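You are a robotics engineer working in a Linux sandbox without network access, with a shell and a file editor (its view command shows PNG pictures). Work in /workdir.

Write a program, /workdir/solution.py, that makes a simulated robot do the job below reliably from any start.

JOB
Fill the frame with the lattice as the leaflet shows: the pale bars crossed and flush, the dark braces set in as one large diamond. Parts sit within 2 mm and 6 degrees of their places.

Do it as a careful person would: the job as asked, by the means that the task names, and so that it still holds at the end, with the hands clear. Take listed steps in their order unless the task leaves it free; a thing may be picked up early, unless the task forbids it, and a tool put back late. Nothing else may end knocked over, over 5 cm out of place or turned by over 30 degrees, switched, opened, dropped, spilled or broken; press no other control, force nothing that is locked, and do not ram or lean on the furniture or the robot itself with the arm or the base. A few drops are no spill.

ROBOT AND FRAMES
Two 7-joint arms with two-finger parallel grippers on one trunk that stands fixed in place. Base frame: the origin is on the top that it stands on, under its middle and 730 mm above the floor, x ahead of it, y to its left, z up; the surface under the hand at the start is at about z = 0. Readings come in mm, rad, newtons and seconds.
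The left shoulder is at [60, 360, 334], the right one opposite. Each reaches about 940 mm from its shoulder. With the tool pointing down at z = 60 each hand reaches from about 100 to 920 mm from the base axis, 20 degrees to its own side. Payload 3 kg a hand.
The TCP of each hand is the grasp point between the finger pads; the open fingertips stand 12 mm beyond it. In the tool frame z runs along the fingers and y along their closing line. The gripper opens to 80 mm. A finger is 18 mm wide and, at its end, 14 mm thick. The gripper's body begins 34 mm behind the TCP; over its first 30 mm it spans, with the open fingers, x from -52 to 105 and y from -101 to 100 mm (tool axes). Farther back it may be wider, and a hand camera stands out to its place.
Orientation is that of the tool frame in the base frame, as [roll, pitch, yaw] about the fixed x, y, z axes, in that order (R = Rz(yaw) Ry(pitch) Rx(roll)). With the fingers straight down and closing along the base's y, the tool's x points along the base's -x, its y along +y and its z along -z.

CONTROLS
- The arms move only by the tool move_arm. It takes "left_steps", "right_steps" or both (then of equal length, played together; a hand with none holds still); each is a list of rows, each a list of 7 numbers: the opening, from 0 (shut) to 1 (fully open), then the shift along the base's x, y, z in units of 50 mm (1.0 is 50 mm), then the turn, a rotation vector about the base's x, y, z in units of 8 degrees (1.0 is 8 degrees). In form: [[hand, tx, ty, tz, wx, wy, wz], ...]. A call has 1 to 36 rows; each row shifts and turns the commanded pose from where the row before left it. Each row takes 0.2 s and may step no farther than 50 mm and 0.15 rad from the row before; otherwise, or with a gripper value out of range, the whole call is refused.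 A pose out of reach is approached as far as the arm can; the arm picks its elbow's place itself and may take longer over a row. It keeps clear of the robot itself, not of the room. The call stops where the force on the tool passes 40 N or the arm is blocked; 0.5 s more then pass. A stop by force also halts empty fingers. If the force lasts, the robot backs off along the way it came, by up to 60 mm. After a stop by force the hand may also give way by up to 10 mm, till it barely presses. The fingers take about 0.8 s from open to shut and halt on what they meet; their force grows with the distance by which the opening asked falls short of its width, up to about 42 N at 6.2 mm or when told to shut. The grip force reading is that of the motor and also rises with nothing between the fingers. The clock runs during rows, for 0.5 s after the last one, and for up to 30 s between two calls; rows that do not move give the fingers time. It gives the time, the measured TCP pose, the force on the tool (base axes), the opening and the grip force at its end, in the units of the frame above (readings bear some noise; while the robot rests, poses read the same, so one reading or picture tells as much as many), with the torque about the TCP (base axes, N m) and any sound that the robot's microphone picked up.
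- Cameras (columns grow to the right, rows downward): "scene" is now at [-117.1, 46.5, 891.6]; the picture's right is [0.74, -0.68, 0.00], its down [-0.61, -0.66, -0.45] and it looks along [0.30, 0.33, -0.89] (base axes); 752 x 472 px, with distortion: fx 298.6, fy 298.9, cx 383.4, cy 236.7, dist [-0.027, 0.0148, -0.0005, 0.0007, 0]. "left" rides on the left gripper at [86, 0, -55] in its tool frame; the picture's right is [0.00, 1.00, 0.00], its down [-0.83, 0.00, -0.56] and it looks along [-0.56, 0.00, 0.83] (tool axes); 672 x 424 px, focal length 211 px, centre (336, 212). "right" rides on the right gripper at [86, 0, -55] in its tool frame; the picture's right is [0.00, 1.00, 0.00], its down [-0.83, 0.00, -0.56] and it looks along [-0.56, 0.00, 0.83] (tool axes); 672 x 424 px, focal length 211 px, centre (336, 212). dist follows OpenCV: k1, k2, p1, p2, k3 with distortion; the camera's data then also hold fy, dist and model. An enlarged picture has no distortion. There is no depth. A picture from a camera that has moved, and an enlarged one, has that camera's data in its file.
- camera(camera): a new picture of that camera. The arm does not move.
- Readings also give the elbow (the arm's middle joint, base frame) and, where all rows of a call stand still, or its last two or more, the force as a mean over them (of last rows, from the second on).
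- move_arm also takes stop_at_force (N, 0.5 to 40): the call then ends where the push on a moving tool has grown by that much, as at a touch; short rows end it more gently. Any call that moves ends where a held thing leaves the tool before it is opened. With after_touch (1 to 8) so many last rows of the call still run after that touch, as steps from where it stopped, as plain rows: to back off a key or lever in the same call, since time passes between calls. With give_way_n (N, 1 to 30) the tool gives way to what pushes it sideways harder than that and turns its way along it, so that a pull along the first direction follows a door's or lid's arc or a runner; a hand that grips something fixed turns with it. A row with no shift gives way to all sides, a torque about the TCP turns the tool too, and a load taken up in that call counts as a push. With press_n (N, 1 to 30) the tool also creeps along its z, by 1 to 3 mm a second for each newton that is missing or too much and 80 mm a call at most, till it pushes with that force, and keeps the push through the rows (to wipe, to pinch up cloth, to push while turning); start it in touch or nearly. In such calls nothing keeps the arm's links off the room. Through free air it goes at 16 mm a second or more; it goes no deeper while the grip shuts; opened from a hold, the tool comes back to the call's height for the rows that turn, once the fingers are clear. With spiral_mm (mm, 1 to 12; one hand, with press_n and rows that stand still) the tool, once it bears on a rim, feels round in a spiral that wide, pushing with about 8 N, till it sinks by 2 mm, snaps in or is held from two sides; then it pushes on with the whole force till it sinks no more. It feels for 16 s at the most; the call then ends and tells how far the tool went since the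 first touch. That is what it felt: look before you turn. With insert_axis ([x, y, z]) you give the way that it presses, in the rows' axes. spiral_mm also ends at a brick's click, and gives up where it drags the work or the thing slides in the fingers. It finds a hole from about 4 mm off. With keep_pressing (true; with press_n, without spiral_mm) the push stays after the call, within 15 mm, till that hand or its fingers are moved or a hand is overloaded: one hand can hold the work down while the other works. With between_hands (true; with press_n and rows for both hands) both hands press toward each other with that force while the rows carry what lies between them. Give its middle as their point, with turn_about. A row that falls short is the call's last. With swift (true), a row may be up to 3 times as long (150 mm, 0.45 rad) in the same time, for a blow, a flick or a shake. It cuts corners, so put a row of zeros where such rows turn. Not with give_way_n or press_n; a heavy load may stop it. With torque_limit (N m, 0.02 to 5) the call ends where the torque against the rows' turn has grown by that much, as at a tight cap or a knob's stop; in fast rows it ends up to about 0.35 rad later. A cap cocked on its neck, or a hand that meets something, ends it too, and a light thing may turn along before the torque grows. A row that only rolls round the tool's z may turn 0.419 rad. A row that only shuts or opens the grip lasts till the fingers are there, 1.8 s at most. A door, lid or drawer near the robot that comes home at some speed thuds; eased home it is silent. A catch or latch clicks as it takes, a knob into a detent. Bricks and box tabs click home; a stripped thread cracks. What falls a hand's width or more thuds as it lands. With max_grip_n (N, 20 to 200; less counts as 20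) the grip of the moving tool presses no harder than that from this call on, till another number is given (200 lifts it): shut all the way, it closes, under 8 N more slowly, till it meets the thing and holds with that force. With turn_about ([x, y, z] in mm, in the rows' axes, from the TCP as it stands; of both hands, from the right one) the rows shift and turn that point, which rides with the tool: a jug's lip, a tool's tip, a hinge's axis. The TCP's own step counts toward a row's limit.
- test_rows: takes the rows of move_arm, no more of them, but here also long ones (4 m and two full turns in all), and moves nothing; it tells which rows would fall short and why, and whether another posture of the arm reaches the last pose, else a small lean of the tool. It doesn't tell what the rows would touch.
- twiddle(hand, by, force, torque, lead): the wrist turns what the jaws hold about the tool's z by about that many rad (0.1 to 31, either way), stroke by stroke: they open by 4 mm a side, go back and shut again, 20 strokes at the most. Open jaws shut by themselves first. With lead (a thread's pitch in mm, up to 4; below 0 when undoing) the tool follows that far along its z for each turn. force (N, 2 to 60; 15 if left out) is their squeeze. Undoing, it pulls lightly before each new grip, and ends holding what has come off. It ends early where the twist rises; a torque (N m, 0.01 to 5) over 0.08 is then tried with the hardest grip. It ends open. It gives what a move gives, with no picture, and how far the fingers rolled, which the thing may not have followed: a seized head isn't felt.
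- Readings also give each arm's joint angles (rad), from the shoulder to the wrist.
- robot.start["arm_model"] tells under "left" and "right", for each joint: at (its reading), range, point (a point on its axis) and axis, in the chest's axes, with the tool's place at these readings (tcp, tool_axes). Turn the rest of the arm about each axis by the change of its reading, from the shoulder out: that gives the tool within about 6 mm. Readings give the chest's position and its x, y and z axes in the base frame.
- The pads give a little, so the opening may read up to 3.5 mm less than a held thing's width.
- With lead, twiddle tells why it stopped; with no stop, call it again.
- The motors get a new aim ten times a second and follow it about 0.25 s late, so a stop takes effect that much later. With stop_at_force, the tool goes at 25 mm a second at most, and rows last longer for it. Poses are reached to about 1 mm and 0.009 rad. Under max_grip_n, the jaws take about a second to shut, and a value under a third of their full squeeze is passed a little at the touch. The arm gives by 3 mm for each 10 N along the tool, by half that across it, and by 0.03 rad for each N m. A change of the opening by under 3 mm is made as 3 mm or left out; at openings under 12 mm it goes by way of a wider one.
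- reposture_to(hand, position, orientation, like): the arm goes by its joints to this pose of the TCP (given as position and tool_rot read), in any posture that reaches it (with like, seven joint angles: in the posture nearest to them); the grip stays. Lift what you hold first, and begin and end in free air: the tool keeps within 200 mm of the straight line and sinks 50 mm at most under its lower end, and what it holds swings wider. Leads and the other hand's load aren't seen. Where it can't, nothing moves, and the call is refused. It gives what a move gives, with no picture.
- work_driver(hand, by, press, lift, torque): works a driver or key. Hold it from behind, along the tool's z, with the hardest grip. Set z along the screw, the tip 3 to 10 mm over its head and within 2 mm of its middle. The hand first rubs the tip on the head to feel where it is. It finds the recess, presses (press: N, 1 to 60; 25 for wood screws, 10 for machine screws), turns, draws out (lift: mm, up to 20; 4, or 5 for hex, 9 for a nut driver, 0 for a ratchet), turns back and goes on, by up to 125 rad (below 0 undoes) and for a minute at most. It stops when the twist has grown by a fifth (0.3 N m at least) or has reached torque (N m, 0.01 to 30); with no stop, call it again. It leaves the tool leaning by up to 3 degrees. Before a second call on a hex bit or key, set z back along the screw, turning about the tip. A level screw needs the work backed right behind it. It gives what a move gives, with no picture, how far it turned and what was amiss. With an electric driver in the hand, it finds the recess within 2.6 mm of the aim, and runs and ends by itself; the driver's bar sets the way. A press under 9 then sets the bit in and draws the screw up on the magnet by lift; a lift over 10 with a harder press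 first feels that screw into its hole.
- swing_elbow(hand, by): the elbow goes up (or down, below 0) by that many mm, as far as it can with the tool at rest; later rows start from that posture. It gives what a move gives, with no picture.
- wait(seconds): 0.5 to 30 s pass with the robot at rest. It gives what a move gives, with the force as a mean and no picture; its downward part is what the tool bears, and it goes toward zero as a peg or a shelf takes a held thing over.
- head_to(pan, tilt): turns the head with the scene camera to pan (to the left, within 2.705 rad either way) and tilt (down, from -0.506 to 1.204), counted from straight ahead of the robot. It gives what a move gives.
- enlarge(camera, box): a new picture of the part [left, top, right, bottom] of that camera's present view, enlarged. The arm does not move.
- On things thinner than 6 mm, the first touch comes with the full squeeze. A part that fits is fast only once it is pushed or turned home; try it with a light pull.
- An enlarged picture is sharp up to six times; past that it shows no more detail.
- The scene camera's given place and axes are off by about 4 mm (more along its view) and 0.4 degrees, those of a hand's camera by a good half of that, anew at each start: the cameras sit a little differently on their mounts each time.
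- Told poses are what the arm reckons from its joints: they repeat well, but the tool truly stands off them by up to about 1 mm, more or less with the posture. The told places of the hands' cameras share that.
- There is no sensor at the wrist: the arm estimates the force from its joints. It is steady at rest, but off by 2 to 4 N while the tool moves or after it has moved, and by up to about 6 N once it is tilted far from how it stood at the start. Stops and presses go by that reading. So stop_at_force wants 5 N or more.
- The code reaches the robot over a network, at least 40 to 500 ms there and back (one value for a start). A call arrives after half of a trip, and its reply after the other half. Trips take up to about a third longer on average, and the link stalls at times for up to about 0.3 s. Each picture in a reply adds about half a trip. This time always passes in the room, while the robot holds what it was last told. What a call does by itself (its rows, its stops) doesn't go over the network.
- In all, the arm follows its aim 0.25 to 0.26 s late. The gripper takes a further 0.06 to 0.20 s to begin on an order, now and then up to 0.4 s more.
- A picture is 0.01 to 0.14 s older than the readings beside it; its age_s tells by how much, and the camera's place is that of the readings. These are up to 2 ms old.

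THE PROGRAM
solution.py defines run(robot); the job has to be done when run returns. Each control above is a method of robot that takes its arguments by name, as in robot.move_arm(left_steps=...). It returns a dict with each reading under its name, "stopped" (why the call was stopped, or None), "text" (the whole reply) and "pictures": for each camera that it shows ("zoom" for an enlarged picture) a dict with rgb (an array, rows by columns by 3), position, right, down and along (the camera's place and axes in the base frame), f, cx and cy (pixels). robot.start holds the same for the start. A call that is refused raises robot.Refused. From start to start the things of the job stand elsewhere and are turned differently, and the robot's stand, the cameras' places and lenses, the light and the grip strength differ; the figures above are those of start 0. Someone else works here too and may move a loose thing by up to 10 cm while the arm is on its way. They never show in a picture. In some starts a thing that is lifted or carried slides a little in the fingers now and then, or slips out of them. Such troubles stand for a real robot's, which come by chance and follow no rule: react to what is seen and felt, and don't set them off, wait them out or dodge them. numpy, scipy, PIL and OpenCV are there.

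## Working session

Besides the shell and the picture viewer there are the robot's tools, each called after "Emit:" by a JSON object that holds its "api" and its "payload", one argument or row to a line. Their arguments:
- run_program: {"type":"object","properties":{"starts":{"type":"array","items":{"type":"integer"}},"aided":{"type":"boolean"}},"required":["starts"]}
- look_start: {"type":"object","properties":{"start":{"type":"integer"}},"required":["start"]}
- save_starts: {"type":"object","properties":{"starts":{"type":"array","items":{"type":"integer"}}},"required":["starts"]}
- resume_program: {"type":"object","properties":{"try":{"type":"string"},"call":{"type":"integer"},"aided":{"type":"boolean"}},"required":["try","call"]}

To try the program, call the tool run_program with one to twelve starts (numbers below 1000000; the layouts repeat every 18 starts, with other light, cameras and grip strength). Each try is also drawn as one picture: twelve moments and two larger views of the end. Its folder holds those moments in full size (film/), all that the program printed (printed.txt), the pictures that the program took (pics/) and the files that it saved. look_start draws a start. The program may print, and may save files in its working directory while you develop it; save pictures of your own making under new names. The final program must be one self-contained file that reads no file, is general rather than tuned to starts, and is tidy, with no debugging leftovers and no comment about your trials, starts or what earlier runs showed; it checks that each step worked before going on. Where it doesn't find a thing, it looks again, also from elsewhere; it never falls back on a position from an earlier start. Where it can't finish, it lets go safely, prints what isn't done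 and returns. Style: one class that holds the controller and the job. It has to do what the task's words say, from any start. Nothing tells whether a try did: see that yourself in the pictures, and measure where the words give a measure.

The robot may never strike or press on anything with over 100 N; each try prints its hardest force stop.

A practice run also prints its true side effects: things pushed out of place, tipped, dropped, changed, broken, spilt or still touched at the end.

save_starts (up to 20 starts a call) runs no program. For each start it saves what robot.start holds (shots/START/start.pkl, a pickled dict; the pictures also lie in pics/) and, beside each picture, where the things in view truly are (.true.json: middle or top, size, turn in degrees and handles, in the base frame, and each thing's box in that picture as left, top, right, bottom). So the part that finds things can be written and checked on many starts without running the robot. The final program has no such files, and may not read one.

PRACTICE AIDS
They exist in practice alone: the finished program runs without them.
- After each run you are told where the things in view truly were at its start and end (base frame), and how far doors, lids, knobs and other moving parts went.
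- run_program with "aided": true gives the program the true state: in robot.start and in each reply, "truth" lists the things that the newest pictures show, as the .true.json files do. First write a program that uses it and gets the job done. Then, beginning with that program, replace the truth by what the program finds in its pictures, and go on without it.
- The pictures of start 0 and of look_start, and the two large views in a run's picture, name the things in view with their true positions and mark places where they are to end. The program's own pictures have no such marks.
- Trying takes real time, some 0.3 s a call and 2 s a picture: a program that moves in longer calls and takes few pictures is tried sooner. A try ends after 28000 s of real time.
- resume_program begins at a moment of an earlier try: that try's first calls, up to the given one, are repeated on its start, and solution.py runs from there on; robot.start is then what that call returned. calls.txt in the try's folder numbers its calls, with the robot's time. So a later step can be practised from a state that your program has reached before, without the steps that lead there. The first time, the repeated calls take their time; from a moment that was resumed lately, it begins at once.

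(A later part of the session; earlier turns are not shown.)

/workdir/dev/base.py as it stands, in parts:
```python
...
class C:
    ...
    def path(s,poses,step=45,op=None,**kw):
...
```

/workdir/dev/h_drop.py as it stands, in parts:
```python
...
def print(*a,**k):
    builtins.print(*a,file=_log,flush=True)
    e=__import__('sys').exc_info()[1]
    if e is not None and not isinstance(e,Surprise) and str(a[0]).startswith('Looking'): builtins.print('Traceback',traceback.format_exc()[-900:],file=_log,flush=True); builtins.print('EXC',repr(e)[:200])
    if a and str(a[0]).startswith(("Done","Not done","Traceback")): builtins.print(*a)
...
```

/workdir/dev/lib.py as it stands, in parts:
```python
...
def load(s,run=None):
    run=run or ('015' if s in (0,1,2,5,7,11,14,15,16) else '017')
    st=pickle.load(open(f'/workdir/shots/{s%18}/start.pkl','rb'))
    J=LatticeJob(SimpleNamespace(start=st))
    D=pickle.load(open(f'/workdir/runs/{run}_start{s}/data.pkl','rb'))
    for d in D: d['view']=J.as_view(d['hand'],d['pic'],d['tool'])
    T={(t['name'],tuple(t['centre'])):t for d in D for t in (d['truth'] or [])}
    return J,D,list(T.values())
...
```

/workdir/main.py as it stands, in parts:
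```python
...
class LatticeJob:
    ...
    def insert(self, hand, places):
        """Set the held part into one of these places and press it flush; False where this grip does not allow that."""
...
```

```bash
cd /workdir; cat dev/h_log.py; cat dev/h_drop.py; cat dev/build.sh; cat dev/lg.sh; cat dev/t_mix.py
```

```text
import pickle, builtins, traceback, time as _time
np.set_printoptions(suppress=True,precision=1,linewidth=200)
_log=open("log.txt","w")
def print(*a,**k):
    builtins.print(*a,file=_log,flush=True)
    e=__import__('sys').exc_info()[1]
    if e is not None and not isinstance(e,Surprise) and str(a[0]).startswith('Looking'): builtins.print('Traceback',traceback.format_exc()[-900:],file=_log,flush=True); builtins.print('EXC',repr(e)[:200])
    if a and str(a[0]).startswith(("Done","Not done","Traceback")): builtins.print(*a)
class Dev(LatticeJob):
    n=0; truth=[]
    def note(self,*v):
        if v[0] in LENGTH or v[0]=='check' and not v[2]: return
        def f(x):
            if isinstance(x,(float,np.floating)): return '%.2f'%x
            if isinstance(x,(tuple,list)): return '('+' '.join(f(y) for y in x)+')'
            if isinstance(x,np.ndarray): return '['+' '.join('%.1f'%y for y in x.ravel())+']'
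            return str(x)
        print('%4.0f #%d'%(self.state['time'],self.n),*[f(x) for x in v])
    def photo(self,hand,box=None):
        r=self.robot.camera(camera=hand) if box is None else self.robot.enlarge(camera=hand,box=box)
        p=list(r['pictures'].values())[0]; self.n+=1; self.truth=r.get('truth') or []
        ok,jpg=cv2.imencode('.png',p['rgb'])
        pickle.dump(dict(hand=hand,pic={**p,'rgb':None},png=jpg,truth=r.get('truth'),tool=self.tool(hand),
             job={k:getattr(self,k) for k in ('frame','parts','leaflet_foot','mount','tint','held','places')}),open('v%03d.pkl'%self.n,'wb'))
        return self.as_view(hand,p,self.tool(hand))
    def near(self,P):
        T=[t for t in self.truth if t['name'] in('notched bar','pointed brace')]
        if T:
            t=min(T,key=lambda t:length(t['centre']-P)); return (np.array(t['centre'])-P,t['yaw'],t['tilt'])
    def measure(self,hand,t):
        r=super().measure(hand,t)
        if self.truth: self.note('   truth-held',self.near((self.tool(hand)@self.held[hand].seat)[:3,3]))
        return r
    def survey(self):
        super().survey(); self.note('survey',[sum(p.kind==k for p in self.parts) for k in LENGTH],unscrew(self.frame))
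    def travel(self,hand,goal,*a,**k):
        r=super().travel(hand,goal,*a,**k)
        if not r: self.note('REFUSED',hand,unscrew(goal))
        return r
    def move(self,hand,poses,*a,**k):
        r=super().move(hand,poses,*a,**k)
        if not r: self.note('   stop',hand,str(self.state['stopped']).replace('the force on the tool','F').replace('stopped in ','')[:150 if 'force on' not in str(self.state['stopped']) else 34],self.tool(hand)[:3,3]-poses[-1][:3,3],self.state[hand+'_force'])
        return r
    def set_down(self,hand,places):
        super().set_down(hand,places); self.note('set_down',hand,self.parts[-1].pose[:3,3])
    def hand_over(self,giver,place):
        r=super().hand_over(giver,place); self.note('hand_over',giver,r); return r
def run(robot):
    try: Dev(robot).run()
    except Exception: print(traceback.format_exc())

import pickle, builtins, traceback, time as _time
np.set_printoptions(suppress=True,precision=1,linewidth=200)
_log=open("log.txt","w")
def print(*a,**k):
    builtins.print(*a,file=_log,flush=True)
    e=__import__('sys').exc_info()[1]
    if e is not None and not isinstance(e,Surprise) and str(a[0]).startswith('Looking'): builtins.print('Traceback',traceback.format_exc()[-900:],file=_log,flush=True); builtins.print('EXC',repr(e)[:200])
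    if a and str(a[0]).startswith(("Done","Not done","Traceback")): builtins.print(*a)
class Dev(LatticeJob):
    n=0; truth=[]
    def note(self,*v):
        if v[0] in LENGTH or v[0]=='check' and not v[2]: return
        def f(x):
            if isinstance(x,(float,np.floating)): return '%.2f'%x
            if isinstance(x,(tuple,list)): return '('+' '.join(f(y) for y in x)+')'
            if isinstance(x,np.ndarray): return '['+' '.join('%.1f'%y for y in x.ravel())+']'
            return str(x)
        print('%4.0f #%d'%(self.state['time'],self.n),*[f(x) for x in v])
    def photo(self,hand,box=None):
        r=self.robot.camera(camera=hand) if box is None else self.robot.enlarge(camera=hand,box=box)
        p=list(r['pictures'].values())[0]; self.n+=1; self.truth=r.get('truth') or []
        ok,jpg=cv2.imencode('.png',p['rgb'])
        pickle.dump(dict(hand=hand,pic={**p,'rgb':None},png=jpg,truth=r.get('truth'),tool=self.tool(hand),
             job={k:getattr(self,k) for k in ('frame','parts','leaflet_foot','mount','tint','held','places')}),open('v%03d.pkl'%self.n,'wb'))
        return self.as_view(hand,p,self.tool(hand))
    def near(self,P):
        T=[t for t in self.truth if t['name'] in('notched bar','pointed brace')]
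        if T:
            t=min(T,key=lambda t:length(t['centre']-P)); return (np.array(t['centre'])-P,t['yaw'],t['tilt'])
    def measure(self,hand,t):
        r=super().measure(hand,t)
        if self.truth: self.note('   truth-held',self.near((self.tool(hand)@self.held[hand].seat)[:3,3]))
        return r
    def survey(self):
        super().survey(); self.note('survey',[sum(p.kind==k for p in self.parts) for k in LENGTH],unscrew(self.frame))
    def travel(self,hand,goal,*a,**k):
        r=super().travel(hand,goal,*a,**k)
        if not r: self.note('REFUSED',hand,unscrew(goal))
        return r
    def move(self,hand,poses,*a,**k):
        r=super().move(hand,poses,*a,**k)
        if not r: self.note('   stop',hand,str(self.state['stopped']).replace('the force on the tool','F').replace('stopped in ','')[:150 if 'force on' not in str(self.state['stopped']) else 34],self.tool(hand)[:3,3]-poses[-1][:3,3],self.state[hand+'_force'])
        return r
    def set_down(self,hand,places):
        super().set_down(hand,places); self.note('set_down',hand,self.parts[-1].pose[:3,3])
    def hand_over(self,giver,place):
        r=super().hand_over(giver,place); self.note('hand_over',giver,r); return r
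def run(robot):
    try: Dev(robot).run()
    except Exception: print(traceback.format_exc())

class Drop(Dev):
    left=4; rng=None; carrying=False
    def travel(self,*a,**k):
        self.carrying=True
        try: return super().travel(*a,**k)
        finally: self.carrying=False
    def move(self,hand,poses,*a,**k):
        if self.held[hand] and self.carrying and self.left and len(poses)>3:
            if self.rng is None: self.rng=np.random.default_rng(int(abs(self.frame[0,3]*1e5)))
            if self.rng.random()<0.25:
                low=[i for i,p in enumerate(poses) if p[2,3]<170 and i>0]
                if low:
                    i=low[int(self.rng.integers(len(low)))] if self.rng.random()<.6 else low[-1-int(self.rng.integers(min(3,len(low))))]
                    super().move(hand,poses[:i+1]); self.left-=1
                    self.note('DROP',self.held[hand].kind,(inverse(self.frame)@self.tool(hand)@self.held[hand].seat)[:3,3])
                    self.set_gap(hand,self.held[hand].width+15); self.set_gap(hand,0.0); self.check_hold(hand)
        return super().move(hand,poses,*a,**k)
    def survey(self):
        self.seen={}
        super().survey()
        for t in self.seen.values():
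            c=np.array(t['centre']); kind='bar' if 'bar' in t['name'] else 'brace'
            known=[p.pose for p in self.parts if p.kind==kind]+[self.frame@p.pose for p in self.places if p.done and p.kind==kind]
            d=min([length(p[:3,3]-c) for p in known],default=999)
            if d>3.5: self.note('  MISSED',kind,(inverse(self.frame)@np.r_[c,1])[:3],t['yaw'],t['tilt'],d)
    def photo(self,*a,**k):
        r=super().photo(*a,**k)
        if hasattr(self,'seen'): self.seen.update({(t['name'],tuple(np.round(np.array(t['centre'])/2))):t for t in self.truth if t['name'] in('notched bar','pointed brace')})
        return r
def run(robot):
    try: Drop(robot).run()
    except Exception: print(traceback.format_exc())
#!/bin/bash
cd /workdir; cat src/[0-9]*.py > main.py
if [ -n "$1" ]; then cat main.py dev/$1.py > solution.py; else cp main.py solution.py; fi
python3 -m py_compile solution.py && wc -l solution.py
#!/bin/bash
# compact log: dev/lg.sh run start
grep -v -e "truth-held" -e " check " -e "changed" runs/$1_start$2/log.txt | sed -e 's/-0\.0\b/0/g; s/ 0\.0\b/ 0/g; s/stopped in row//; s/the force on the tool//' | cut -c1-220
# planner on mixed layouts: parts of layout a, on the bench of layout b (frame and leaflet), jittered
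import os; os.environ['OMP_NUM_THREADS']=os.environ['OPENBLAS_NUM_THREADS']='1'
exec(open('/workdir/dev/t_plan.py').read().split("if __name__")[0])
cv2.setNumThreads(1)
def mixed(k,cls=Sim):
    rng=np.random.default_rng(k); a,b,c=rng.integers(18,size=3); J=job(b,cls); parts=[]
    for src,kind in ((a,'bar'),(c,'brace')):
        A=pickle.load(open(f'/tmp/job{src}.pkl','rb'))
        parts+=[SimpleNamespace(kind=kind,tries=0,pose=J.frame@inverse(A['frame'])@p.pose) for p in A['parts'] if p.kind==kind]
    J.parts=[]; J.draw_ground()
    for p in parts:
        for _ in range(200):
            flat=J.lies_flat(p.pose)
            if J.sunk(J.solid,J.seat(p.pose),J.footprint(p.kind,flat)*[1,.5,1])<6 and J.sunk(J.wide,J.seat(p.pose),J.footprint(p.kind,flat))<60: break
            p.pose=shift(*rng.normal(0,8,2))@p.pose
        J.parts.append(p); J.draw_parts()
    return J,(a,b,c)
if __name__=='__main__':
  for k in range(int(sys.argv[1]),int(sys.argv[2])):
    J,abc=mixed(k); t0=time.time(); f=J.frame[:2,3].round(); r=J.sim(); print(k,*abc,f,'%.0fs'%(time.time()-t0),'LEFT' if not all(p.done for p in J.places) else '',r,flush=True)
```

```bash
cd /workdir; cat > /tmp/q.py <<'E'
import pickle,numpy as np
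np.set_printoptions(suppress=True,precision=1,linewidth=200)
for n in range(85,94):
    d=pickle.load(open(f'runs/027_start35/v{n:03d}.pkl','rb'))
    T=d['truth'] or []
    fr=[t for t in T if 'frame' in t['name'] or 'board' in t['name']]
    print(n,d['hand'],d['tool'][:3,3],[(t['name'],t['centre'],t.get('yaw'),t.get('tilt')) for t in fr])
d=pickle.load(open(f'runs/027_start35/v088.pkl','rb'))
print(d['tool']); print(d['job']['frame']); print(d['job']['held']); print([t['name'] for t in d['truth']])
for t in d['truth']: print(t['name'],t['centre'],t.get('yaw'),t.get('tilt'))
d=pickle.load(open(f'runs/027_start35/v091.pkl','rb'))
for t in d['truth']: print(t['name'],t['centre'],t.get('yaw'),t.get('tilt'))
E
python3 -c "
import sys; sys.path.insert(0,'/workdir'); exec(open('/tmp/q.py').read())"; cat dev/v.py
```

```text
85 left [357.4 -48.2  75.7] []
86 left [363.4 278.3  55.5] [('lattice frame', [343.0, 351.0, 20.0], -90.0, 0), ('lattice panel parts board', [355.0, 350.0, 8.0], -90.0, 0)]
87 right [184.3  28.7  71.6] []
88 right [316.5 284.8  54.1] [('lattice frame', [343.0, 351.0, 20.0], -90.0, 0), ('lattice panel parts board', [355.0, 350.0, 8.0], -90.0, 0)]
89 right [192.8 222.8  70.3] [('lattice frame', [343.0, 347.0, 23.0], -90.0, 1), ('lattice panel parts board', [355.0, 350.0, 8.0], -90.0, 0)]
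90 right [417.8  99.   76.5] [('lattice frame', [343.0, 347.0, 23.0], -90.0, 1), ('lattice panel parts board', [355.0, 350.0, 8.0], -90.0, 0)]
91 right [270.6 331.5  59. ] [('lattice frame', [343.0, 348.0, 23.0], -90.0, 1), ('lattice panel parts board', [355.0, 350.0, 8.0], -90.0, 0)]
92 left [344.3 257.  160.3] [('lattice frame', [344.0, 347.0, 23.0], -89.0, 1), ('lattice panel parts board', [355.0, 350.0, 8.0], -90.0, 0)]
93 left [344.7 442.9 160.1] [('lattice frame', [344.0, 347.0, 23.0], -89.0, 1), ('lattice panel parts board', [355.0, 350.0, 8.0], -90.0, 0)]
[[  0.7  -0.7   0.  316.5]
 [ -0.7  -0.7   0.  284.8]
 [  0.   -0.   -1.   54.1]
 [  0.    0.    0.    1. ]]
[[  1.    0.    0.  344.4]
 [ -0.    1.    0.  349.8]
 [  0.    0.    1.    0. ]
 [  0.    0.    0.    1. ]]
{'left': None, 'right': namespace(kind='brace', flat=np.False_, width=np.float64(5.0), pose=array([[ 1.,  0., -0., -0.],
       [-0.,  1.,  0., -0.],
       [-0.,  0.,  1.,  0.],
       [ 0.,  0.,  0.,  1.]]), seat=array([[ 1., -0.,  0., -0.],
       [ 0., -1., -0., -0.],
       [ 0.,  0., -1., 11.],
       [ 0.,  0.,  0.,  1.]]), square=np.True_)}
['notched bar', 'notched bar', 'notched bar', 'notched bar', 'notched bar', 'notched bar', 'pointed brace', 'pointed brace', 'pointed brace', 'pointed brace', 'pointed brace', 'pointed brace', 'pointed brace', 'pointed brace', 'lattice frame', 'lattice panel parts board']
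notched bar [297.0, 351.0, 22.0] 90.0 0
notched bar [343.0, 351.0, 22.0] -90.0 0
notched bar [389.0, 351.0, 22.0] -90.0 0
notched bar [343.0, 304.0, 22.0] -180.0 180
notched bar [343.0, 351.0, 22.0] -180.0 180
notched bar [343.0, 397.0, 22.0] -180.0 180
pointed brace [413.0, 328.0, 22.0] 46.0 0
pointed brace [367.0, 420.0, 22.0] 135.0 0
pointed brace [413.0, 374.0, 22.0] -45.0 0
pointed brace [320.0, 420.0, 22.0] 45.0 0
pointed brace [366.0, 281.0, 22.0] -135.0 0
pointed brace [181.0, 231.0, 8.0] 145.0 98
pointed brace [275.0, 374.0, 22.0] -134.0 0
pointed brace [317.0, 285.0, 43.0] -45.0 1
lattice frame [343.0, 351.0, 20.0] -90.0 0
lattice panel parts board [355.0, 350.0, 8.0] -90.0 0
notched bar [297.0, 348.0, 24.0] 90.0 1
notched bar [343.0, 348.0, 24.0] -89.0 1
notched bar [390.0, 348.0, 24.0] -90.0 1
notched bar [344.0, 302.0, 25.0] -180.0 179
notched bar [343.0, 348.0, 24.0] -180.0 179
notched bar [343.0, 394.0, 23.0] -180.0 179
pointed brace [413.0, 325.0, 25.0] 45.0 1
pointed brace [366.0, 417.0, 22.0] 135.0 1
pointed brace [413.0, 371.0, 23.0] -45.0 1
pointed brace [320.0, 417.0, 22.0] 45.0 1
pointed brace [367.0, 278.0, 26.0] -135.0 1
pointed brace [271.0, 330.0, 45.0] -45.0 1
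pointed brace [274.0, 370.0, 23.0] -134.0 1
pointed brace [321.0, 278.0, 26.0] -45.0 1
lattice frame [343.0, 348.0, 23.0] -90.0 1
lattice panel parts board [355.0, 350.0, 8.0] -90.0 0
import sys; sys.path.insert(0,'/workdir/dev')
from lib import *
run=sys.argv[1]; ims=[]
for n in sys.argv[2:]:
    J,v,d=shot(run,int(n)); ims.append(v.rgb)
sheet(ims,2 if len(ims)>1 else 1,640)
```

```bash
cd /workdir; cp solution.py dev/sol_027.py; cat > solution.py <<'E'
def run(robot):
    s=robot.start
    print({k:v for k,v in s.items() if k.startswith('right') or k in('time','stopped')})
    for cam in ('right','scene'):
        r=robot.camera(camera=cam)
        for t in r.get('truth') or []:
            if 'frame' in t['name'] or 'brace' in t['name'] and abs(t['centre'][0]-320)<9 and t['centre'][1]<300: print(cam,t['name'],t['centre'],t.get('yaw'),t.get('tilt'))
E
sed -n '640,660p' runs/027_start35/calls.txt
```

```text
640 1097.1 s test_rows
641 1099.5 s move_arm
642 1100.7 s move_arm
643 1103.3 s move_arm
644 1104.7 s move_arm
645 1104.8 s enlarge
646 1105.9 s move_arm
647 1108.9 s move_arm
648 1110.1 s move_arm
649 1111.2 s move_arm
650 1111.5 s test_rows
651 1113.1 s move_arm
652 1114.2 s move_arm
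653 1117.1 s move_arm
654 1118.3 s move_arm
655 1119.7 s move_arm
656 1122.8 s move_arm
657 1124.0 s move_arm
658 1124.4 s test_rows
659 1126.6 s move_arm
660 1126.7 s enlarge
```

Emit:
{"api": "resume_program", "payload": {
  "try": "027_start35",
  "call": 649,
  "aided": true
}}

```text
start 35: the program ran to its end; ended at 1112 s after 2 calls; force stops 0; side effects: none; picture: runs/028_start35/film.png
truly, at the start (base frame, mm): notched bar middle [183.0, 645.0, 11.0], turned 58.0 degrees; notched bar middle [292.0, 620.0, 19.0], turned -90.0 degrees; notched bar middle [334.0, 620.0, 19.0], turned -90.0 degrees; notched bar middle [376.0, 620.0, 19.0], turned -90.0 degrees; notched bar middle [418.0, 620.0, 19.0], turned -90.0 degrees; notched bar middle [460.0, 620.0, 19.0], turned -90.0 degrees; pointed brace middle [402.0, 57.0, 19.0], turned -3.0 degrees; pointed brace middle [498.0, 321.0, 19.0], turned -148.0 degrees; pointed brace middle [496.0, 378.0, 19.0], turned -28.0 degrees; pointed brace middle [461.0, 165.0, 19.0], turned -74.0 degrees; pointed brace middle [357.0, -45.0, 17.0], turned -87.0 degrees; pointed brace middle [181.0, 231.0, 8.0], turned 145.0 degrees; pointed brace middle [435.0, 0.0, 19.0], turned -22.0 degrees; pointed brace middle [189.0, 30.0, 16.0], turned 5.0 degrees; lattice panel leaflet middle [651.0, 335.0, 133.0], turned -90.0 degrees; lattice frame middle [343.0, 350.0, 20.0], turned -90.0 degrees
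truly, at the end (base frame, mm): notched bar middle [297.0, 347.0, 24.0], turned 90.0 degrees; notched bar middle [343.0, 347.0, 24.0], turned -89.0 degrees; notched bar middle [389.0, 348.0, 24.0], turned -90.0 degrees; notched bar middle [344.0, 301.0, 25.0], turned -180.0 degrees; notched bar middle [343.0, 347.0, 24.0], turned -180.0 degrees; notched bar middle [343.0, 394.0, 23.0], turned -180.0 degrees; pointed brace middle [413.0, 325.0, 25.0], turned 45.0 degrees; pointed brace middle [366.0, 417.0, 22.0], turned 135.0 degrees; pointed brace middle [413.0, 371.0, 23.0], turned -45.0 degrees; pointed brace middle [320.0, 417.0, 22.0], turned 45.0 degrees; pointed brace middle [367.0, 278.0, 26.0], turned -135.0 degrees; pointed brace middle [181.0, 231.0, 8.0], turned 145.0 degrees; pointed brace middle [274.0, 370.0, 23.0], turned -134.0 degrees; pointed brace middle [321.0, 278.0, 26.0], turned -45.0 degrees; lattice frame middle [343.0, 347.0, 23.0], turned -90.0 degrees; lattice panel parts board middle [355.0, 350.0, 8.0], turned -90.0 degrees
{'stopped': None, 'time': 1111.2, 'right_position': [320.9, 281.3, 71.0], 'right_tool_rot': [3.141, 0.001, -0.784], 'right_force': [-0.4, 0.4, 1.0], 'right_moment': [0.07, -0.14, -0.09], 'right_finger_gap': 15.4, 'right_grip_force': 0.1, 'right_joint angles': [0.963, 0.801, 0.257, 1.602, -0.262, 0.773, -1.025], 'right_elbow': [204.0, -116.0, 497.1], "right joints allow a turn about the tool's z of": [3.665, -2.967]}
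right pointed brace [321.0, 278.0, 26.0] -45.0 1
right lattice frame [343.0, 347.0, 23.0] -90.0 1
scene pointed brace [321.0, 278.0, 26.0] -45.0 1
scene lattice frame [343.0, 347.0, 23.0] -90.0 1
```

Emit:
{"api": "resume_program", "payload": {
  "try": "027_start35",
  "call": 647,
  "aided": true
}}

```text
start 35: the program ran to its end; ended at 1109 s after 2 calls; force stops 0; side effects: lattice brace7 is still touched; picture: runs/029_start35/film.png
truly, at the start (base frame, mm): notched bar middle [183.0, 645.0, 11.0], turned 58.0 degrees; notched bar middle [292.0, 620.0, 19.0], turned -90.0 degrees; notched bar middle [334.0, 620.0, 19.0], turned -90.0 degrees; notched bar middle [376.0, 620.0, 19.0], turned -90.0 degrees; notched bar middle [418.0, 620.0, 19.0], turned -90.0 degrees; notched bar middle [460.0, 620.0, 19.0], turned -90.0 degrees; pointed brace middle [402.0, 57.0, 19.0], turned -3.0 degrees; pointed brace middle [498.0, 321.0, 19.0], turned -148.0 degrees; pointed brace middle [496.0, 378.0, 19.0], turned -28.0 degrees; pointed brace middle [461.0, 165.0, 19.0], turned -74.0 degrees; pointed brace middle [357.0, -45.0, 17.0], turned -87.0 degrees; pointed brace middle [181.0, 231.0, 8.0], turned 145.0 degrees; pointed brace middle [435.0, 0.0, 19.0], turned -22.0 degrees; pointed brace middle [189.0, 30.0, 16.0], turned 5.0 degrees; lattice panel leaflet middle [651.0, 335.0, 133.0], turned -90.0 degrees; lattice frame middle [343.0, 350.0, 20.0], turned -90.0 degrees
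truly, at the end (base frame, mm): notched bar middle [297.0, 350.0, 22.0], turned 90.0 degrees; notched bar middle [344.0, 350.0, 22.0], turned -90.0 degrees; notched bar middle [390.0, 350.0, 22.0], turned -90.0 degrees; notched bar middle [344.0, 304.0, 22.0], turned -180.0 degrees; notched bar middle [344.0, 350.0, 22.0], turned -180.0 degrees; notched bar middle [343.0, 396.0, 22.0], turned -180.0 degrees; pointed brace middle [413.0, 327.0, 22.0], turned 46.0 degrees; pointed brace middle [367.0, 420.0, 22.0], turned 135.0 degrees; pointed brace middle [413.0, 373.0, 22.0], turned -45.0 degrees; pointed brace middle [320.0, 420.0, 22.0], turned 45.0 degrees; pointed brace middle [367.0, 281.0, 22.0], turned -135.0 degrees; pointed brace middle [181.0, 231.0, 8.0], turned 145.0 degrees; pointed brace middle [275.0, 373.0, 22.0], turned -134.0 degrees; pointed brace middle [321.0, 281.0, 30.0], turned -45.0 degrees; lattice frame middle [344.0, 350.0, 20.0], turned -90.0 degrees; lattice panel parts board middle [355.0, 350.0, 8.0], turned -90.0 degrees
{'stopped': None, 'time': 1108.9, 'right_position': [320.9, 281.3, 41.0], 'right_tool_rot': [3.141, 0.001, -0.784], 'right_force': [-0.8, 0.1, 1.4], 'right_moment': [0.03, -0.18, 0.1], 'right_finger_gap': 4.3, 'right_grip_force': 21.5, 'right_joint angles': [0.976, 0.859, 0.241, 1.583, -0.271, 0.733, -1.019], 'right_elbow': [207.0, -108.0, 480.1], "right joints allow a turn about the tool's z of": [3.665, -2.967]}
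right pointed brace [321.0, 281.0, 30.0] -45.0 1
right lattice frame [344.0, 350.0, 20.0] -90.0 0
scene pointed brace [321.0, 281.0, 30.0] -45.0 1
scene lattice frame [344.0, 350.0, 20.0] -90.0 0
```

```bash
cd /workdir; dev/lg.sh 027 29 | awk '$1>=860 && $1<=1010' | head -50
```

```text
 870 #69 look bar [0.9 -0.3 0 0 0 -0.1] 0.99
 887 #69 level 0.12 (-1.10 -0.10 -0.80)
 889 #70 measure [1.0 -1.3 -0.1 0 0.2 0.5] [0.1 0 0 0 0 0] 0.60 0.83
 895 #70 insert 7.15 [1.0 0.2 -7.2 -0.3 -0.5 -0.1] (-2.70 -0.40 2.60)
 902 #70 level -13.12 (-2.20 3.10 6.40)
 906 #70 DROP bar [13.0 72.0 65.9]
 910 #70 lost 0.00 5.00 [379.7 73.0 73.4]
 957 #80 survey (3 8) [344.7 -4.5 0 0 0 0.4]
 957 #80   MISSED bar [45.2 -8.9 24.0] -90.00 1 9.15
 957 #80   MISSED bar [-0.8 -8.5 24.0] -90.00 1 8.78
 957 #80   MISSED bar [-47.8 -9.1 24.0] -89.00 1 9.49
 957 #80 plan (left bar [355.8 73.0 38.1 -180.0 -0.3 0] 125 1.23)
 999 #81 look bar [0.0 -0.1 0 0 0 0] 0.98
```

```bash
cd /workdir; cp dev/sol_027.py solution.py; cat > /tmp/s.py <<'E'
import glob,re,numpy as np
ins=[];pr=[];lv=[];ms=[]
for f in sorted(glob.glob('runs/02[567]_start*/log.txt')):
    kind=None
    for l in open(f):
        w=l.replace('[',' ').replace(']',' ').replace('(',' ').replace(')',' ').split()
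        if len(w)<4: continue
        if w[2]=='look': kind=w[3]
        if w[2]=='insert':
            e=float(w[3]); ins.append(e)
            if e>1.0 or float(w[-1])>5: print(f[5:17],kind,l.strip())
        if w[2]=='press': pr.append((float(w[3]),float(w[4]),f[5:17],w[0]))
        if w[2]=='level': lv.append((float(w[3]),kind))
        if w[2]=='measure' and w[3]!='False': ms.append([float(x) for x in w[3:9]])
print(len(ins)); P=np.array([p[:2] for p in pr]); print(np.percentile(P,[0,1,5,50,95,99,100],axis=0).T.round(2))
print([p for p in pr if abs(p[1])>1.6])
for k in('bar','brace'): print(k,np.percentile([a for a,b in lv if b==k],[0,1,5,25,50,75,95,99,100]).round(1))
print(np.percentile(ms,[0,1,5,50,95,99,100],axis=0).T.round(2))
E
python3 /tmp/s.py; cat dev/lib.py; cat dev/t_check.py
```

```text
025_start103 brace 1337 #100 insert 1.06 [-0.2 0.7 -1.1 0.0 0.1 0.1] (-4.70 0.10 3.10)
025_start109 bar 344 #25 insert 2.92 [-1.0 0.1 -2.8 0.1 -0.1 -0.2] (-1.40 2.00 9.10)
025_start109 brace 800 #47 insert 1.05 [0.4 -0.5 -1.0 -0.1 -0.0 -0.0] (0.40 -0.90 5.50)
025_start111 bar 211 #21 insert 2.08 [0.3 -0.3 -2.1 -0.1 -0.2 -0.3] (-1.40 -1.80 9.40)
027_start26/ bar 392 #27 insert 6.40 [-0.0 -0.3 -6.4 -0.1 0.1 0.2] (0.80 0.20 0.00)
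027_start29/ bar 895 #70 insert 7.15 [1.0 0.2 -7.2 -0.3 -0.5 -0.1] (-2.70 -0.40 2.60)
027_start29/ bar 1096 #84 insert 1.49 [-0.3 -0.6 -1.5 -0.3 -0.3 -0.1] (-3.10 0.60 6.30)
027_start31/ bar 148 #19 insert 5.31 [-2.2 0.2 -4.9 -0.2 -0.4 -0.2] (0.60 0.50 1.70)
027_start31/ bar 727 #43 insert 1.13 [-0.5 -0.0 -1.0 0.1 0.3 0.1] (0.40 -0.40 2.10)
027_start34/ bar 144 #19 insert 1.66 [-0.1 0.7 -1.7 -0.1 -0.5 0.0] (0.60 -0.30 1.10)
027_start35/ bar 718 #71 insert 3.97 [-1.0 0.2 -3.9 0.1 0.2 -0.1] (0.80 1.30 1.20)
273
[[-0.7  -0.4  -0.3   0.    0.3   0.6  14.8 ]
 [-1.2  -0.9  -0.7  -0.28  0.2   3.4   5.3 ]]
[(-0.6, 3.4, '027_start29/', '1047'), (0.5, 2.3, '027_start29/', '1065'), (0.6, 3.4, '027_start29/', '1117'), (0.6, 3.5, '027_start29/', '1135'), (-0.7, 5.3, '027_start35/', '1124'), (-0.4, 3.4, '027_start35/', '1216')]
bar [-13.1  -2.4  -1.2  -0.4  -0.1   0.1   1.6   5.5   7.1]
brace [-1.8 -1.5 -0.7 -0.3 -0.2 -0.   0.8  1.4  2.8]
[[ -2.1   -1.31  -0.9    0.     1.6    2.6    2.9 ]
 [-10.7   -2.08  -1.34   0.     1.2    1.56   2.  ]
 [ -0.6   -0.43  -0.3    0.1    0.5    1.09   3.3 ]
 [ -0.5   -0.26  -0.1    0.     0.1    0.2    0.2 ]
 [ -0.3   -0.2   -0.2    0.     0.2    0.3    0.4 ]
 [ -0.6   -0.5   -0.3    0.     0.4    0.53   0.9 ]]
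import sys,pickle,time,numpy as np,json,glob,re,importlib
sys.path.insert(0,'/workdir')
np.set_printoptions(suppress=True,precision=2,linewidth=170)
from main import *
from PIL import Image, ImageDraw
def sheet(ims,cols,w=None,name='/tmp/a.png'):
    ims=[Image.fromarray(np.uint8(np.clip(i,0,255))).convert('RGB') for i in ims]
    if w: ims=[i.resize((w,int(i.height*w/i.width)),Image.LANCZOS) for i in ims]
    W=max(i.width for i in ims); H=max(i.height for i in ims)
    im=Image.new('RGB',(cols*W,-(-len(ims)//cols)*H))
    for k,i in enumerate(ims): im.paste(i,((k%cols)*W,(k//cols)*H))
    im.save(name)
def load(s,run=None):
    run=run or ('015' if s in (0,1,2,5,7,11,14,15,16) else '017')
    st=pickle.load(open(f'/workdir/shots/{s%18}/start.pkl','rb'))
    J=LatticeJob(SimpleNamespace(start=st))
    D=pickle.load(open(f'/workdir/runs/{run}_start{s}/data.pkl','rb'))
    for d in D: d['view']=J.as_view(d['hand'],d['pic'],d['tool'])
    T={(t['name'],tuple(t['centre'])):t for d in D for t in (d['truth'] or [])}
    return J,D,list(T.values())
def calibrated(s,run=None):
    J,D,T=load(s,run)
    J.frame=J.spot_frame(D[0]['view'])
    for h in HANDS: J.fit_mount([d['view'] for d in D if d['tag']=='cal' and d['hand']==h])
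    return J,D,T
def hullmask(J,v,pose,half,shrink=0):
    P=J.project(v,carry(pose,grid(*[(-a,a) for a in half])))
    m=np.zeros(v.rgb.shape[:2],np.uint8)
    cv2.fillConvexPoly(m,np.int32(cv2.convexHull(np.float32(P))*16),1,shift=4)
    if shrink>0: m=cv2.erode(m,np.ones((2*shrink+1,)*2,np.uint8))
    if shrink<0: m=cv2.dilate(m,np.ones((-2*shrink+1,)*2,np.uint8))
    return m>0
def draw(J,v,parts,rgb=None):
    im=np.uint8((v.rgb if rgb is None else rgb).clip(0,255)).copy()
    for kind,pose in parts:
        try: P=J.project(v,carry(pose,J.outline(v,kind,pose,kind=='brace')[0]))
        except Exception: continue
        for u,w in P.round().astype(int):
            if 0<=u<im.shape[1] and 0<=w<im.shape[0]: im[w,u]=(255,0,0) if kind=='bar' else (0,255,0)
    return im
def desc(p):
    return np.r_[p[:3,3],heading(p[:2,0]),math.degrees(math.asin(p[2,0])),math.degrees(math.atan2(p[2,1],p[2,2]))].round(1)
def shot(run,n):
    d=pickle.load(open((glob.glob(f'/workdir/runs/{run}/v{n:03d}.pkl')+glob.glob(f'/workdir/runs/{run}*/v{n:03d}.pkl'))[0],'rb')); d['pic']['rgb']=cv2.imdecode(d['png'],1)
    global _J
    if '_J' not in globals(): _J=LatticeJob(SimpleNamespace(start=pickle.load(open('/workdir/shots/0/start.pkl','rb'))))
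    J=_J; J.__dict__.update(d['job'])
    if J.leaflet_foot is not None: J.draw_ground()
    v=J.as_view(d['hand'],d['pic'],d['tool']); J.photo=lambda *a,**k:v
    return J,v,d
def dots(im,P,c):
    for u,w in np.round(P).astype(int):
        if 0<=u<im.shape[1] and 0<=w<im.shape[0]: im[w,u]=c
    return im
import sys; sys.path.insert(0,'/workdir/dev')
from lib import *
import os
np.set_printoptions(precision=2)
for folder in sorted(sum([glob.glob(f'/workdir/runs/{r}_start*') for r in sys.argv[1:]],[])):
    run=os.path.basename(folder); N=len(glob.glob(folder+'/v*.pkl'))
    for n in range(max(1,N-8),N+1):
        try: J,v,d=shot(run,n)
        except Exception as e: continue
        if J.frame is None or length(v.told[:2,3]-J.frame[:2,3])>160 or v.told[2,3]<190 or not any(p.done for p in J.places): continue
        out=[]; J.note=lambda *a:out.append(a[3][0])
        done=[p.done for p in J.places]
        try: J.check_frame([v])
        except Surprise: print(run,n,"no frame"); continue
        print(run,n,' '.join('%2.0f'%(o*100) if o<1 else ' -' for o in out))
```

```bash
cd /workdir; cat > solution.py <<'E'
import numpy as np
def run(robot):
    s=robot.start
    h=min(('left','right'),key=lambda h:s[h+'_position'][2])
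    print(h,s[h+'_position'],s[h+'_tool_rot'],s[h+'_force'],s[h+'_moment'],s['stopped'])
    def show(tag):
        r=robot.camera(camera=h)
        T=r.get('truth') or []
        f=[t for t in T if 'frame' in t['name']]
        print(tag,[(t['centre'],t['tilt']) for t in f],[(t['centre'],t.get('yaw'),t.get('tilt')) for t in T if 'bar' in t['name'] and np.hypot(*(np.array(t['centre'])-s[h+'_position'])[:2])<110])
    show('caught')
    robot.move_arm(**{h+'_steps':[[15/80,0,0,0,0,0,0]]*2}); show('open')
    robot.move_arm(**{h+'_steps':[[15/80,0,0,.2,0,0,0]]*3}); show('up')
E
for s in "31 14[5-9]" "26 39[0-3]" "35 71[6-9]" "29 89[3-6]" "34 14[2-5]"; do set -- $s; echo $1; grep -E " $2\.[0-9] s" runs/027_start$1/calls.txt; done
```

```text
31
77 148.2 s move_arm
78 149.8 s move_arm
26
215 391.9 s move_arm
216 393.5 s move_arm
35
415 718.1 s move_arm
416 719.5 s move_arm
29
415 895.3 s move_arm
34
77 143.8 s move_arm
78 145.5 s move_arm
```

Emit:
{"api": "resume_program", "payload": {
  "try": "027_start31",
  "call": 77,
  "aided": true
}}

```text
start 31: the program ran to its end; ended at 153 s after 5 calls; force stops 0; side effects: none; picture: runs/030_start31/film.png
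truly, at the start (base frame, mm): notched bar middle [284.0, 620.0, 19.0], turned -90.0 degrees; notched bar middle [326.0, 620.0, 19.0], turned -90.0 degrees; notched bar middle [368.0, 620.0, 19.0], turned -90.0 degrees; notched bar middle [410.0, 620.0, 19.0], turned -90.0 degrees; pointed brace middle [429.0, 67.0, 19.0], turned -45.0 degrees; pointed brace middle [482.0, 367.0, 3.0], turned -107.0 degrees; pointed brace middle [445.0, 176.0, 19.0], turned 23.0 degrees; pointed brace middle [308.0, 212.0, 19.0], turned 164.0 degrees; pointed brace middle [151.0, 12.0, 19.0], turned -146.0 degrees; pointed brace middle [185.0, 116.0, 19.0], turned 176.0 degrees; pointed brace middle [166.0, 79.0, 19.0], turned 148.0 degrees; pointed brace middle [288.0, 80.0, 19.0], turned 143.0 degrees; lattice panel leaflet middle [593.0, 377.0, 133.0], turned -89.0 degrees; lattice frame middle [293.0, 350.0, 20.0], turned -90.0 degrees; lattice panel parts board middle [305.0, 350.0, 8.0], turned -90.0 degrees
truly, at the end (base frame, mm): notched bar middle [340.0, 349.0, 30.0], turned -90.0 degrees; notched bar middle [326.0, 620.0, 19.0], turned -90.0 degrees; notched bar middle [368.0, 620.0, 19.0], turned -90.0 degrees; notched bar middle [410.0, 620.0, 19.0], turned -90.0 degrees; pointed brace middle [429.0, 67.0, 19.0], turned -45.0 degrees; pointed brace middle [482.0, 367.0, 3.0], turned -107.0 degrees; pointed brace middle [445.0, 176.0, 19.0], turned 23.0 degrees; pointed brace middle [308.0, 212.0, 19.0], turned 164.0 degrees; pointed brace middle [151.0, 12.0, 19.0], turned -146.0 degrees; pointed brace middle [185.0, 116.0, 19.0], turned 176.0 degrees; pointed brace middle [166.0, 79.0, 19.0], turned 148.0 degrees; pointed brace middle [288.0, 80.0, 19.0],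 turned 143.0 degrees; lattice frame middle [293.0, 350.0, 20.0], turned -90.0 degrees; lattice panel parts board middle [305.0, 350.0, 8.0], turned -90.0 degrees; lattice panel leaflet middle [593.0, 377.0, 133.0], turned -89.0 degrees
left [339.9, 377.8, 36.4] [3.14, 0.321, 1.574] [0.6, 0.5, 1.7] [0.0, 0.08, -0.08] stopped in row 14 (left hand): the force on the tool changed by as much as was asked; the commanded pose now lies on the row's line, as far along as the tool got
caught [([293.0, 350.0, 20.0], 0)] [([340.0, 349.0, 30.0], -90.0, 5)]
open [([293.0, 350.0, 20.0], 0)] [([340.0, 349.0, 30.0], -90.0, 5)]
up [([293.0, 350.0, 20.0], 0)] [([340.0, 349.0, 30.0], -90.0, 5)]
```

Emit:
{"api": "resume_program", "payload": {
  "try": "027_start26",
  "call": 215,
  "aided": true
}}

```text
start 26: the program ran to its end; ended at 396 s after 5 calls; force stops 0; side effects: none; picture: runs/031_start26/film.png
truly, at the start (base frame, mm): notched bar middle [196.0, 231.0, 18.0], turned -127.0 degrees; notched bar middle [292.0, 270.0, 19.0], turned -90.0 degrees; notched bar middle [334.0, 270.0, 19.0], turned -90.0 degrees; notched bar middle [376.0, 270.0, 19.0], turned -90.0 degrees; notched bar middle [418.0, 270.0, 19.0], turned -90.0 degrees; notched bar middle [460.0, 270.0, 19.0], turned -90.0 degrees; pointed brace middle [281.0, -276.0, 19.0], turned 176.0 degrees; pointed brace middle [376.0, -166.0, 19.0], turned 167.0 degrees; pointed brace middle [486.0, -181.0, 19.0], turned -40.0 degrees; pointed brace middle [524.0, -89.0, 3.0], turned 98.0 degrees; pointed brace middle [250.0, -150.0, 19.0], turned 162.0 degrees; pointed brace middle [321.0, -387.0, 19.0], turned -73.0 degrees; pointed brace middle [209.0, -261.0, 19.0], turned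 104.0 degrees; pointed brace middle [358.0, -371.0, 19.0], turned 101.0 degrees; lattice panel leaflet middle [651.0, 10.0, 133.0], turned -90.0 degrees; lattice frame middle [343.0, 0.0, 20.0], turned -90.0 degrees
truly, at the end (base frame, mm): notched bar middle [389.0, 0.0, 22.0], turned -90.0 degrees; notched bar middle [343.0, 0.0, 22.0], turned -90.0 degrees; notched bar middle [297.0, 0.0, 22.0], turned -90.0 degrees; notched bar middle [376.0, 270.0, 19.0], turned -90.0 degrees; notched bar middle [343.0, 0.0, 22.0], turned 0.0 degrees; notched bar middle [343.0, 46.0, 22.0], turned -180.0 degrees; pointed brace middle [281.0, -276.0, 19.0], turned 176.0 degrees; pointed brace middle [376.0, -166.0, 19.0], turned 167.0 degrees; pointed brace middle [486.0, -181.0, 19.0], turned -40.0 degrees; pointed brace middle [524.0, -89.0, 3.0], turned 98.0 degrees; pointed brace middle [250.0, -150.0, 19.0], turned 162.0 degrees; pointed brace middle [321.0, -387.0, 19.0], turned -73.0 degrees; pointed brace middle [209.0, -261.0, 19.0], turned 104.0 degrees; pointed brace middle [358.0, -371.0, 19.0], turned 101.0 degrees; lattice frame middle [343.0, 0.0, 20.0], turned -90.0 degrees; lattice panel parts board middle [355.0, 0.0, 8.0], turned -90.0 degrees
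left [320.7, -0.3, 36.5] [3.136, 0.007, -3.138] [0.8, 0.2, 0.0] [-0.06, 0.16, 0.04] stopped in row 15 (left hand): the force on the tool changed by as much as was asked; the commanded pose now lies on the row's line, as far along as the tool got
caught [([343.0, 0.0, 20.0], 0)] [([389.0, 0.0, 22.0], -90.0, 0), ([343.0, 0.0, 22.0], -90.0, 0), ([297.0, 0.0, 22.0], -90.0, 0), ([343.0, 0.0, 28.0], 0.0, 180), ([343.0, 46.0, 22.0], -180.0, 180)]
open [([343.0, 0.0, 20.0], 0)] [([389.0, 0.0, 22.0], -90.0, 0), ([343.0, 0.0, 22.0], -90.0, 0), ([297.0, 0.0, 22.0], -90.0, 0), ([343.0, 0.0, 22.0], 0.0, 180), ([343.0, 46.0, 22.0], -180.0, 180)]
up [([343.0, 0.0, 20.0], 0)] [([389.0, 0.0, 22.0], -90.0, 0), ([343.0, 0.0, 22.0], -90.0, 0), ([297.0, 0.0, 22.0], -90.0, 0), ([343.0, 0.0, 22.0], 0.0, 180), ([343.0, 46.0, 22.0], -180.0, 180)]
```

Emit:
{"api": "resume_program", "payload": {
  "try": "027_start29",
  "call": 415,
  "aided": true
}}

```text
start 29: the program ran to its end; ended at 901 s after 5 calls; force stops 0; side effects: none; picture: runs/032_start29/film.png
truly, at the start (base frame, mm): notched bar middle [186.0, 294.0, 10.0], turned 73.0 degrees; notched bar middle [292.0, 270.0, 19.0], turned -90.0 degrees; notched bar middle [334.0, 270.0, 19.0], turned -90.0 degrees; notched bar middle [376.0, 270.0, 19.0], turned -90.0 degrees; notched bar middle [418.0, 270.0, 19.0], turned -90.0 degrees; notched bar middle [460.0, 270.0, 19.0], turned -90.0 degrees; pointed brace middle [323.0, -403.0, 15.0], turned 95.0 degrees; pointed brace middle [369.0, -152.0, 19.0], turned -169.0 degrees; pointed brace middle [525.0, -200.0, 3.0], turned 96.0 degrees; pointed brace middle [503.0, -68.0, 19.0], turned 70.0 degrees; pointed brace middle [407.0, -386.0,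 19.0], turned 5.0 degrees; pointed brace middle [247.0, -388.0, 19.0], turned 41.0 degrees; pointed brace middle [268.0, -168.0, 19.0], turned -121.0 degrees; pointed brace middle [302.0, -247.0, 19.0], turned -155.0 degrees; lattice panel leaflet middle [640.0, 0.0, 133.0], turned -90.0 degrees; lattice frame middle [343.0, 0.0, 20.0], turned -90.0 degrees
truly, at the end (base frame, mm): notched bar middle [389.0, 0.0, 22.0], turned -90.0 degrees; notched bar middle [342.0, 1.0, 22.0], turned -90.0 degrees; notched bar middle [296.0, 1.0, 22.0], turned -90.0 degrees; notched bar middle [376.0, 270.0, 19.0], turned -90.0 degrees; notched bar middle [418.0, 270.0, 19.0], turned -90.0 degrees; notched bar middle [343.0, 46.0, 30.0], turned -179.0 degrees; pointed brace middle [323.0, -403.0, 15.0], turned 95.0 degrees; pointed brace middle [368.0, -163.0, 13.0], turned -172.0 degrees; pointed brace middle [525.0, -200.0, 3.0], turned 96.0 degrees; pointed brace middle [503.0, -68.0, 19.0], turned 70.0 degrees; pointed brace middle [408.0, -415.0, 3.0], turned 2.0 degrees; pointed brace middle [247.0, -388.0, 19.0], turned 41.0 degrees; pointed brace middle [268.0, -168.0, 19.0], turned -121.0 degrees; pointed brace middle [302.0, -247.0, 19.0], turned -155.0 degrees; lattice frame middle [343.0, 1.0, 20.0], turned -90.0 degrees; lattice panel parts board middle [355.0, 0.0, 8.0], turned -90.0 degrees
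left [368.0, 46.1, 36.7] [3.138, 0.012, 0.011] [-2.7, -0.4, 2.6] [-0.03, -0.24, 0.15] stopped in row 15 (left hand): the force on the tool changed by as much as was asked; the commanded pose now lies on the row's line, as far along as the tool got
caught [([343.0, 1.0, 20.0], 0)] [([389.0, 0.0, 22.0], -90.0, 0), ([343.0, 1.0, 22.0], -90.0, 0), ([297.0, 1.0, 22.0], -90.0, 0), ([344.0, 46.0, 30.0], -179.0, 175)]
open [([343.0, 1.0, 20.0], 0)] [([389.0, 0.0, 22.0], -90.0, 0), ([342.0, 1.0, 22.0], -90.0, 0), ([296.0, 1.0, 22.0], -90.0, 0), ([343.0, 46.0, 30.0], -179.0, 176)]
up [([343.0, 1.0, 20.0], 0)] [([389.0, 0.0, 22.0], -90.0, 0), ([342.0, 1.0, 22.0], -90.0, 0), ([296.0, 1.0, 22.0], -90.0, 0), ([343.0, 46.0, 30.0], -179.0, 176)]
```

```bash
cd /workdir; cat > dev/x_head.py <<'E'
import numpy as np
from scipy.spatial.transform import Rotation
class X:
    def __init__(s,robot):
        s.r=robot; s.s=dict(robot.start); s.h=min(('left','right'),key=lambda h:s.s[h+'_position'][2]); s.g=0.0
        s.p0=np.array(s.s[s.h+'_position'])
    def show(s,tag):
        T=s.r.camera(camera=s.h).get('truth') or []
        f=[t for t in T if 'frame' in t['name']]
        print(tag,np.round(np.array(s.s[s.h+'_position'])-s.p0,1),s.s[s.h+'_force'],s.s[s.h+'_moment'],str(s.s['stopped'])[:30],[(t['centre'],t['tilt']) for t in f],[(t['centre'],t.get('yaw'),t.get('tilt')) for t in T if 'bar' in t['name'] and t['centre'][2]>23 or 'bar' in t['name'] and np.hypot(*(np.array(t['centre'])-s.p0)[:2])<29])
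    def go(s,rows,**k):
        s.s.update(s.r.move_arm(**{s.h+'_steps':[[s.g,*[a/50 for a in r[:3]],*[a/8 for a in (list(r[3:])+[0,0,0])[:3]]] for r in rows]},**k))
E
cat dev/x_head.py - > solution.py <<'E'
def run(robot):
    x=X(robot); x.show('caught')
    for k in range(5):
        x.go([(0,0,6)]); x.show('up')
E
```

```text
(no output)
```

Emit:
{"api": "resume_program", "payload": {
  "try": "027_start29",
  "call": 415,
  "aided": true
}}

```text
start 29: the program ran to its end; ended at 906 s after 11 calls; force stops 0; side effects: lattice bar5 is still touched; lattice frame does not stay where it was left; lattice bar1 does not stay where it was left; lattice bar2 does not stay where it was left; picture: runs/033_start29/film.png
truly, at the start (base frame, mm): notched bar middle [186.0, 294.0, 10.0], turned 73.0 degrees; notched bar middle [292.0, 270.0, 19.0], turned -90.0 degrees; notched bar middle [334.0, 270.0, 19.0], turned -90.0 degrees; notched bar middle [376.0, 270.0, 19.0], turned -90.0 degrees; notched bar middle [418.0, 270.0, 19.0], turned -90.0 degrees; notched bar middle [460.0, 270.0, 19.0], turned -90.0 degrees; pointed brace middle [323.0, -403.0, 15.0], turned 95.0 degrees; pointed brace middle [369.0, -152.0, 19.0], turned -169.0 degrees; pointed brace middle [525.0, -200.0, 3.0], turned 96.0 degrees; pointed brace middle [503.0, -68.0, 19.0], turned 70.0 degrees; pointed brace middle [407.0, -386.0, 19.0], turned 5.0 degrees; pointed brace middle [247.0, -388.0, 19.0], turned 41.0 degrees; pointed brace middle [268.0, -168.0, 19.0], turned -121.0 degrees; pointed brace middle [302.0, -247.0, 19.0], turned -155.0 degrees; lattice panel leaflet middle [640.0, 0.0, 133.0], turned -90.0 degrees; lattice frame middle [343.0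, 0.0, 20.0], turned -90.0 degrees
truly, at the end (base frame, mm): notched bar middle [389.0, 1.0, 48.0], turned -89.0 degrees; notched bar middle [343.0, 1.0, 45.0], turned -89.0 degrees; notched bar middle [297.0, 0.0, 44.0], turned -89.0 degrees; notched bar middle [376.0, 270.0, 19.0], turned -90.0 degrees; notched bar middle [418.0, 270.0, 19.0], turned -90.0 degrees; notched bar middle [343.0, 46.0, 60.0], turned -179.0 degrees; pointed brace middle [323.0, -403.0, 15.0], turned 95.0 degrees; pointed brace middle [368.0, -163.0, 13.0], turned -172.0 degrees; pointed brace middle [525.0, -200.0, 3.0], turned 96.0 degrees; pointed brace middle [503.0, -68.0, 19.0], turned 70.0 degrees; pointed brace middle [408.0, -415.0, 3.0], turned 2.0 degrees; pointed brace middle [247.0, -388.0, 19.0], turned 41.0 degrees; pointed brace middle [268.0, -168.0, 19.0], turned -121.0 degrees; pointed brace middle [302.0, -247.0, 19.0], turned -155.0 degrees; lattice frame middle [343.0, 1.0, 44.0], turned -89.0 degrees; lattice panel parts board middle [355.0, 0.0, 8.0], turned -90.0 degrees
caught [0. 0. 0.] [-2.7, -0.4, 2.6] [-0.03, -0.24, 0.15] stopped in row 15 (left hand): [([343.0, 1.0, 20.0], 0)] [([344.0, 46.0, 30.0], -179.0, 175)]
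up [-0.7  1.1  5.2] [-2.1, -0.8, -1.8] [0.01, -0.11, -0.09] None [([343.0, 1.0, 24.0], 2)] [([389.0, 1.0, 26.0], -90.0, 1), ([343.0, 1.0, 25.0], -90.0, 2), ([297.0, 1.0, 25.0], -90.0, 2), ([343.0, 46.0, 36.0], -179.0, 176)]
up [-0.8  0.8 11.3] [-1.6, -0.7, -3.5] [0.11, -0.16, -0.23] None [([343.0, 1.0, 28.0], 3)] [([389.0, 1.0, 31.0], -90.0, 3), ([343.0, 1.0, 29.0], -90.0, 3), ([297.0, 1.0, 28.0], -90.0, 3), ([343.0, 46.0, 42.0], -179.0, 176)]
up [-0.8  0.7 18.9] [-1.6, 0.0, -1.3] [0.15, -0.22, -0.27] None [([343.0, 1.0, 34.0], 4)] [([389.0, 1.0, 37.0], -89.0, 4), ([343.0, 1.0, 35.0], -90.0, 4), ([297.0, 1.0, 34.0], -89.0, 4), ([343.0, 47.0, 49.0], -179.0, 176)]
up [-0.7  0.5 24.4] [-2.0, 0.4, -3.1] [0.11, -0.18, -0.22] None [([343.0, 0.0, 39.0], 4)] [([389.0, 1.0, 43.0], -89.0, 4), ([343.0, 1.0, 40.0], -90.0, 4), ([297.0, 0.0, 39.0], -89.0, 4), ([343.0, 46.0, 54.0], -179.0, 176)]
up [-1.   0.5 29.5] [-2.7, -0.8, -3.5] [0.2, -0.22, -0.24] None [([343.0, 1.0, 44.0], 4)] [([389.0, 1.0, 48.0], -89.0, 4), ([343.0, 1.0, 46.0], -89.0, 4), ([297.0, 0.0, 44.0], -89.0, 4), ([343.0, 46.0, 60.0], -179.0, 176)]
```

```bash
cd /workdir; cat dev/x_head.py - > solution.py <<'E'
def run(robot):
    x=X(robot); x.show('caught')
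    P=dict(press_n=7,insert_axis=[0,0,-1])
    x.go([(0,0,0)]*4,**P); x.show('press')
    a=0.5
    x.go([(0,0,0,0,0,a)]*3+[(0,0,0,0,0,-a)]*6+[(0,0,0,0,0,a)]*3,**P); x.show('yaw')
    x.go([(a,0,0)]*4+[(-a,0,0)]*8+[(a,0,0)]*4,**P); x.show('x')
    x.go([(0,a,0)]*4+[(0,-a,0)]*8+[(0,a,0)]*4,**P); x.show('y')
E
```

```text
(no output)
```

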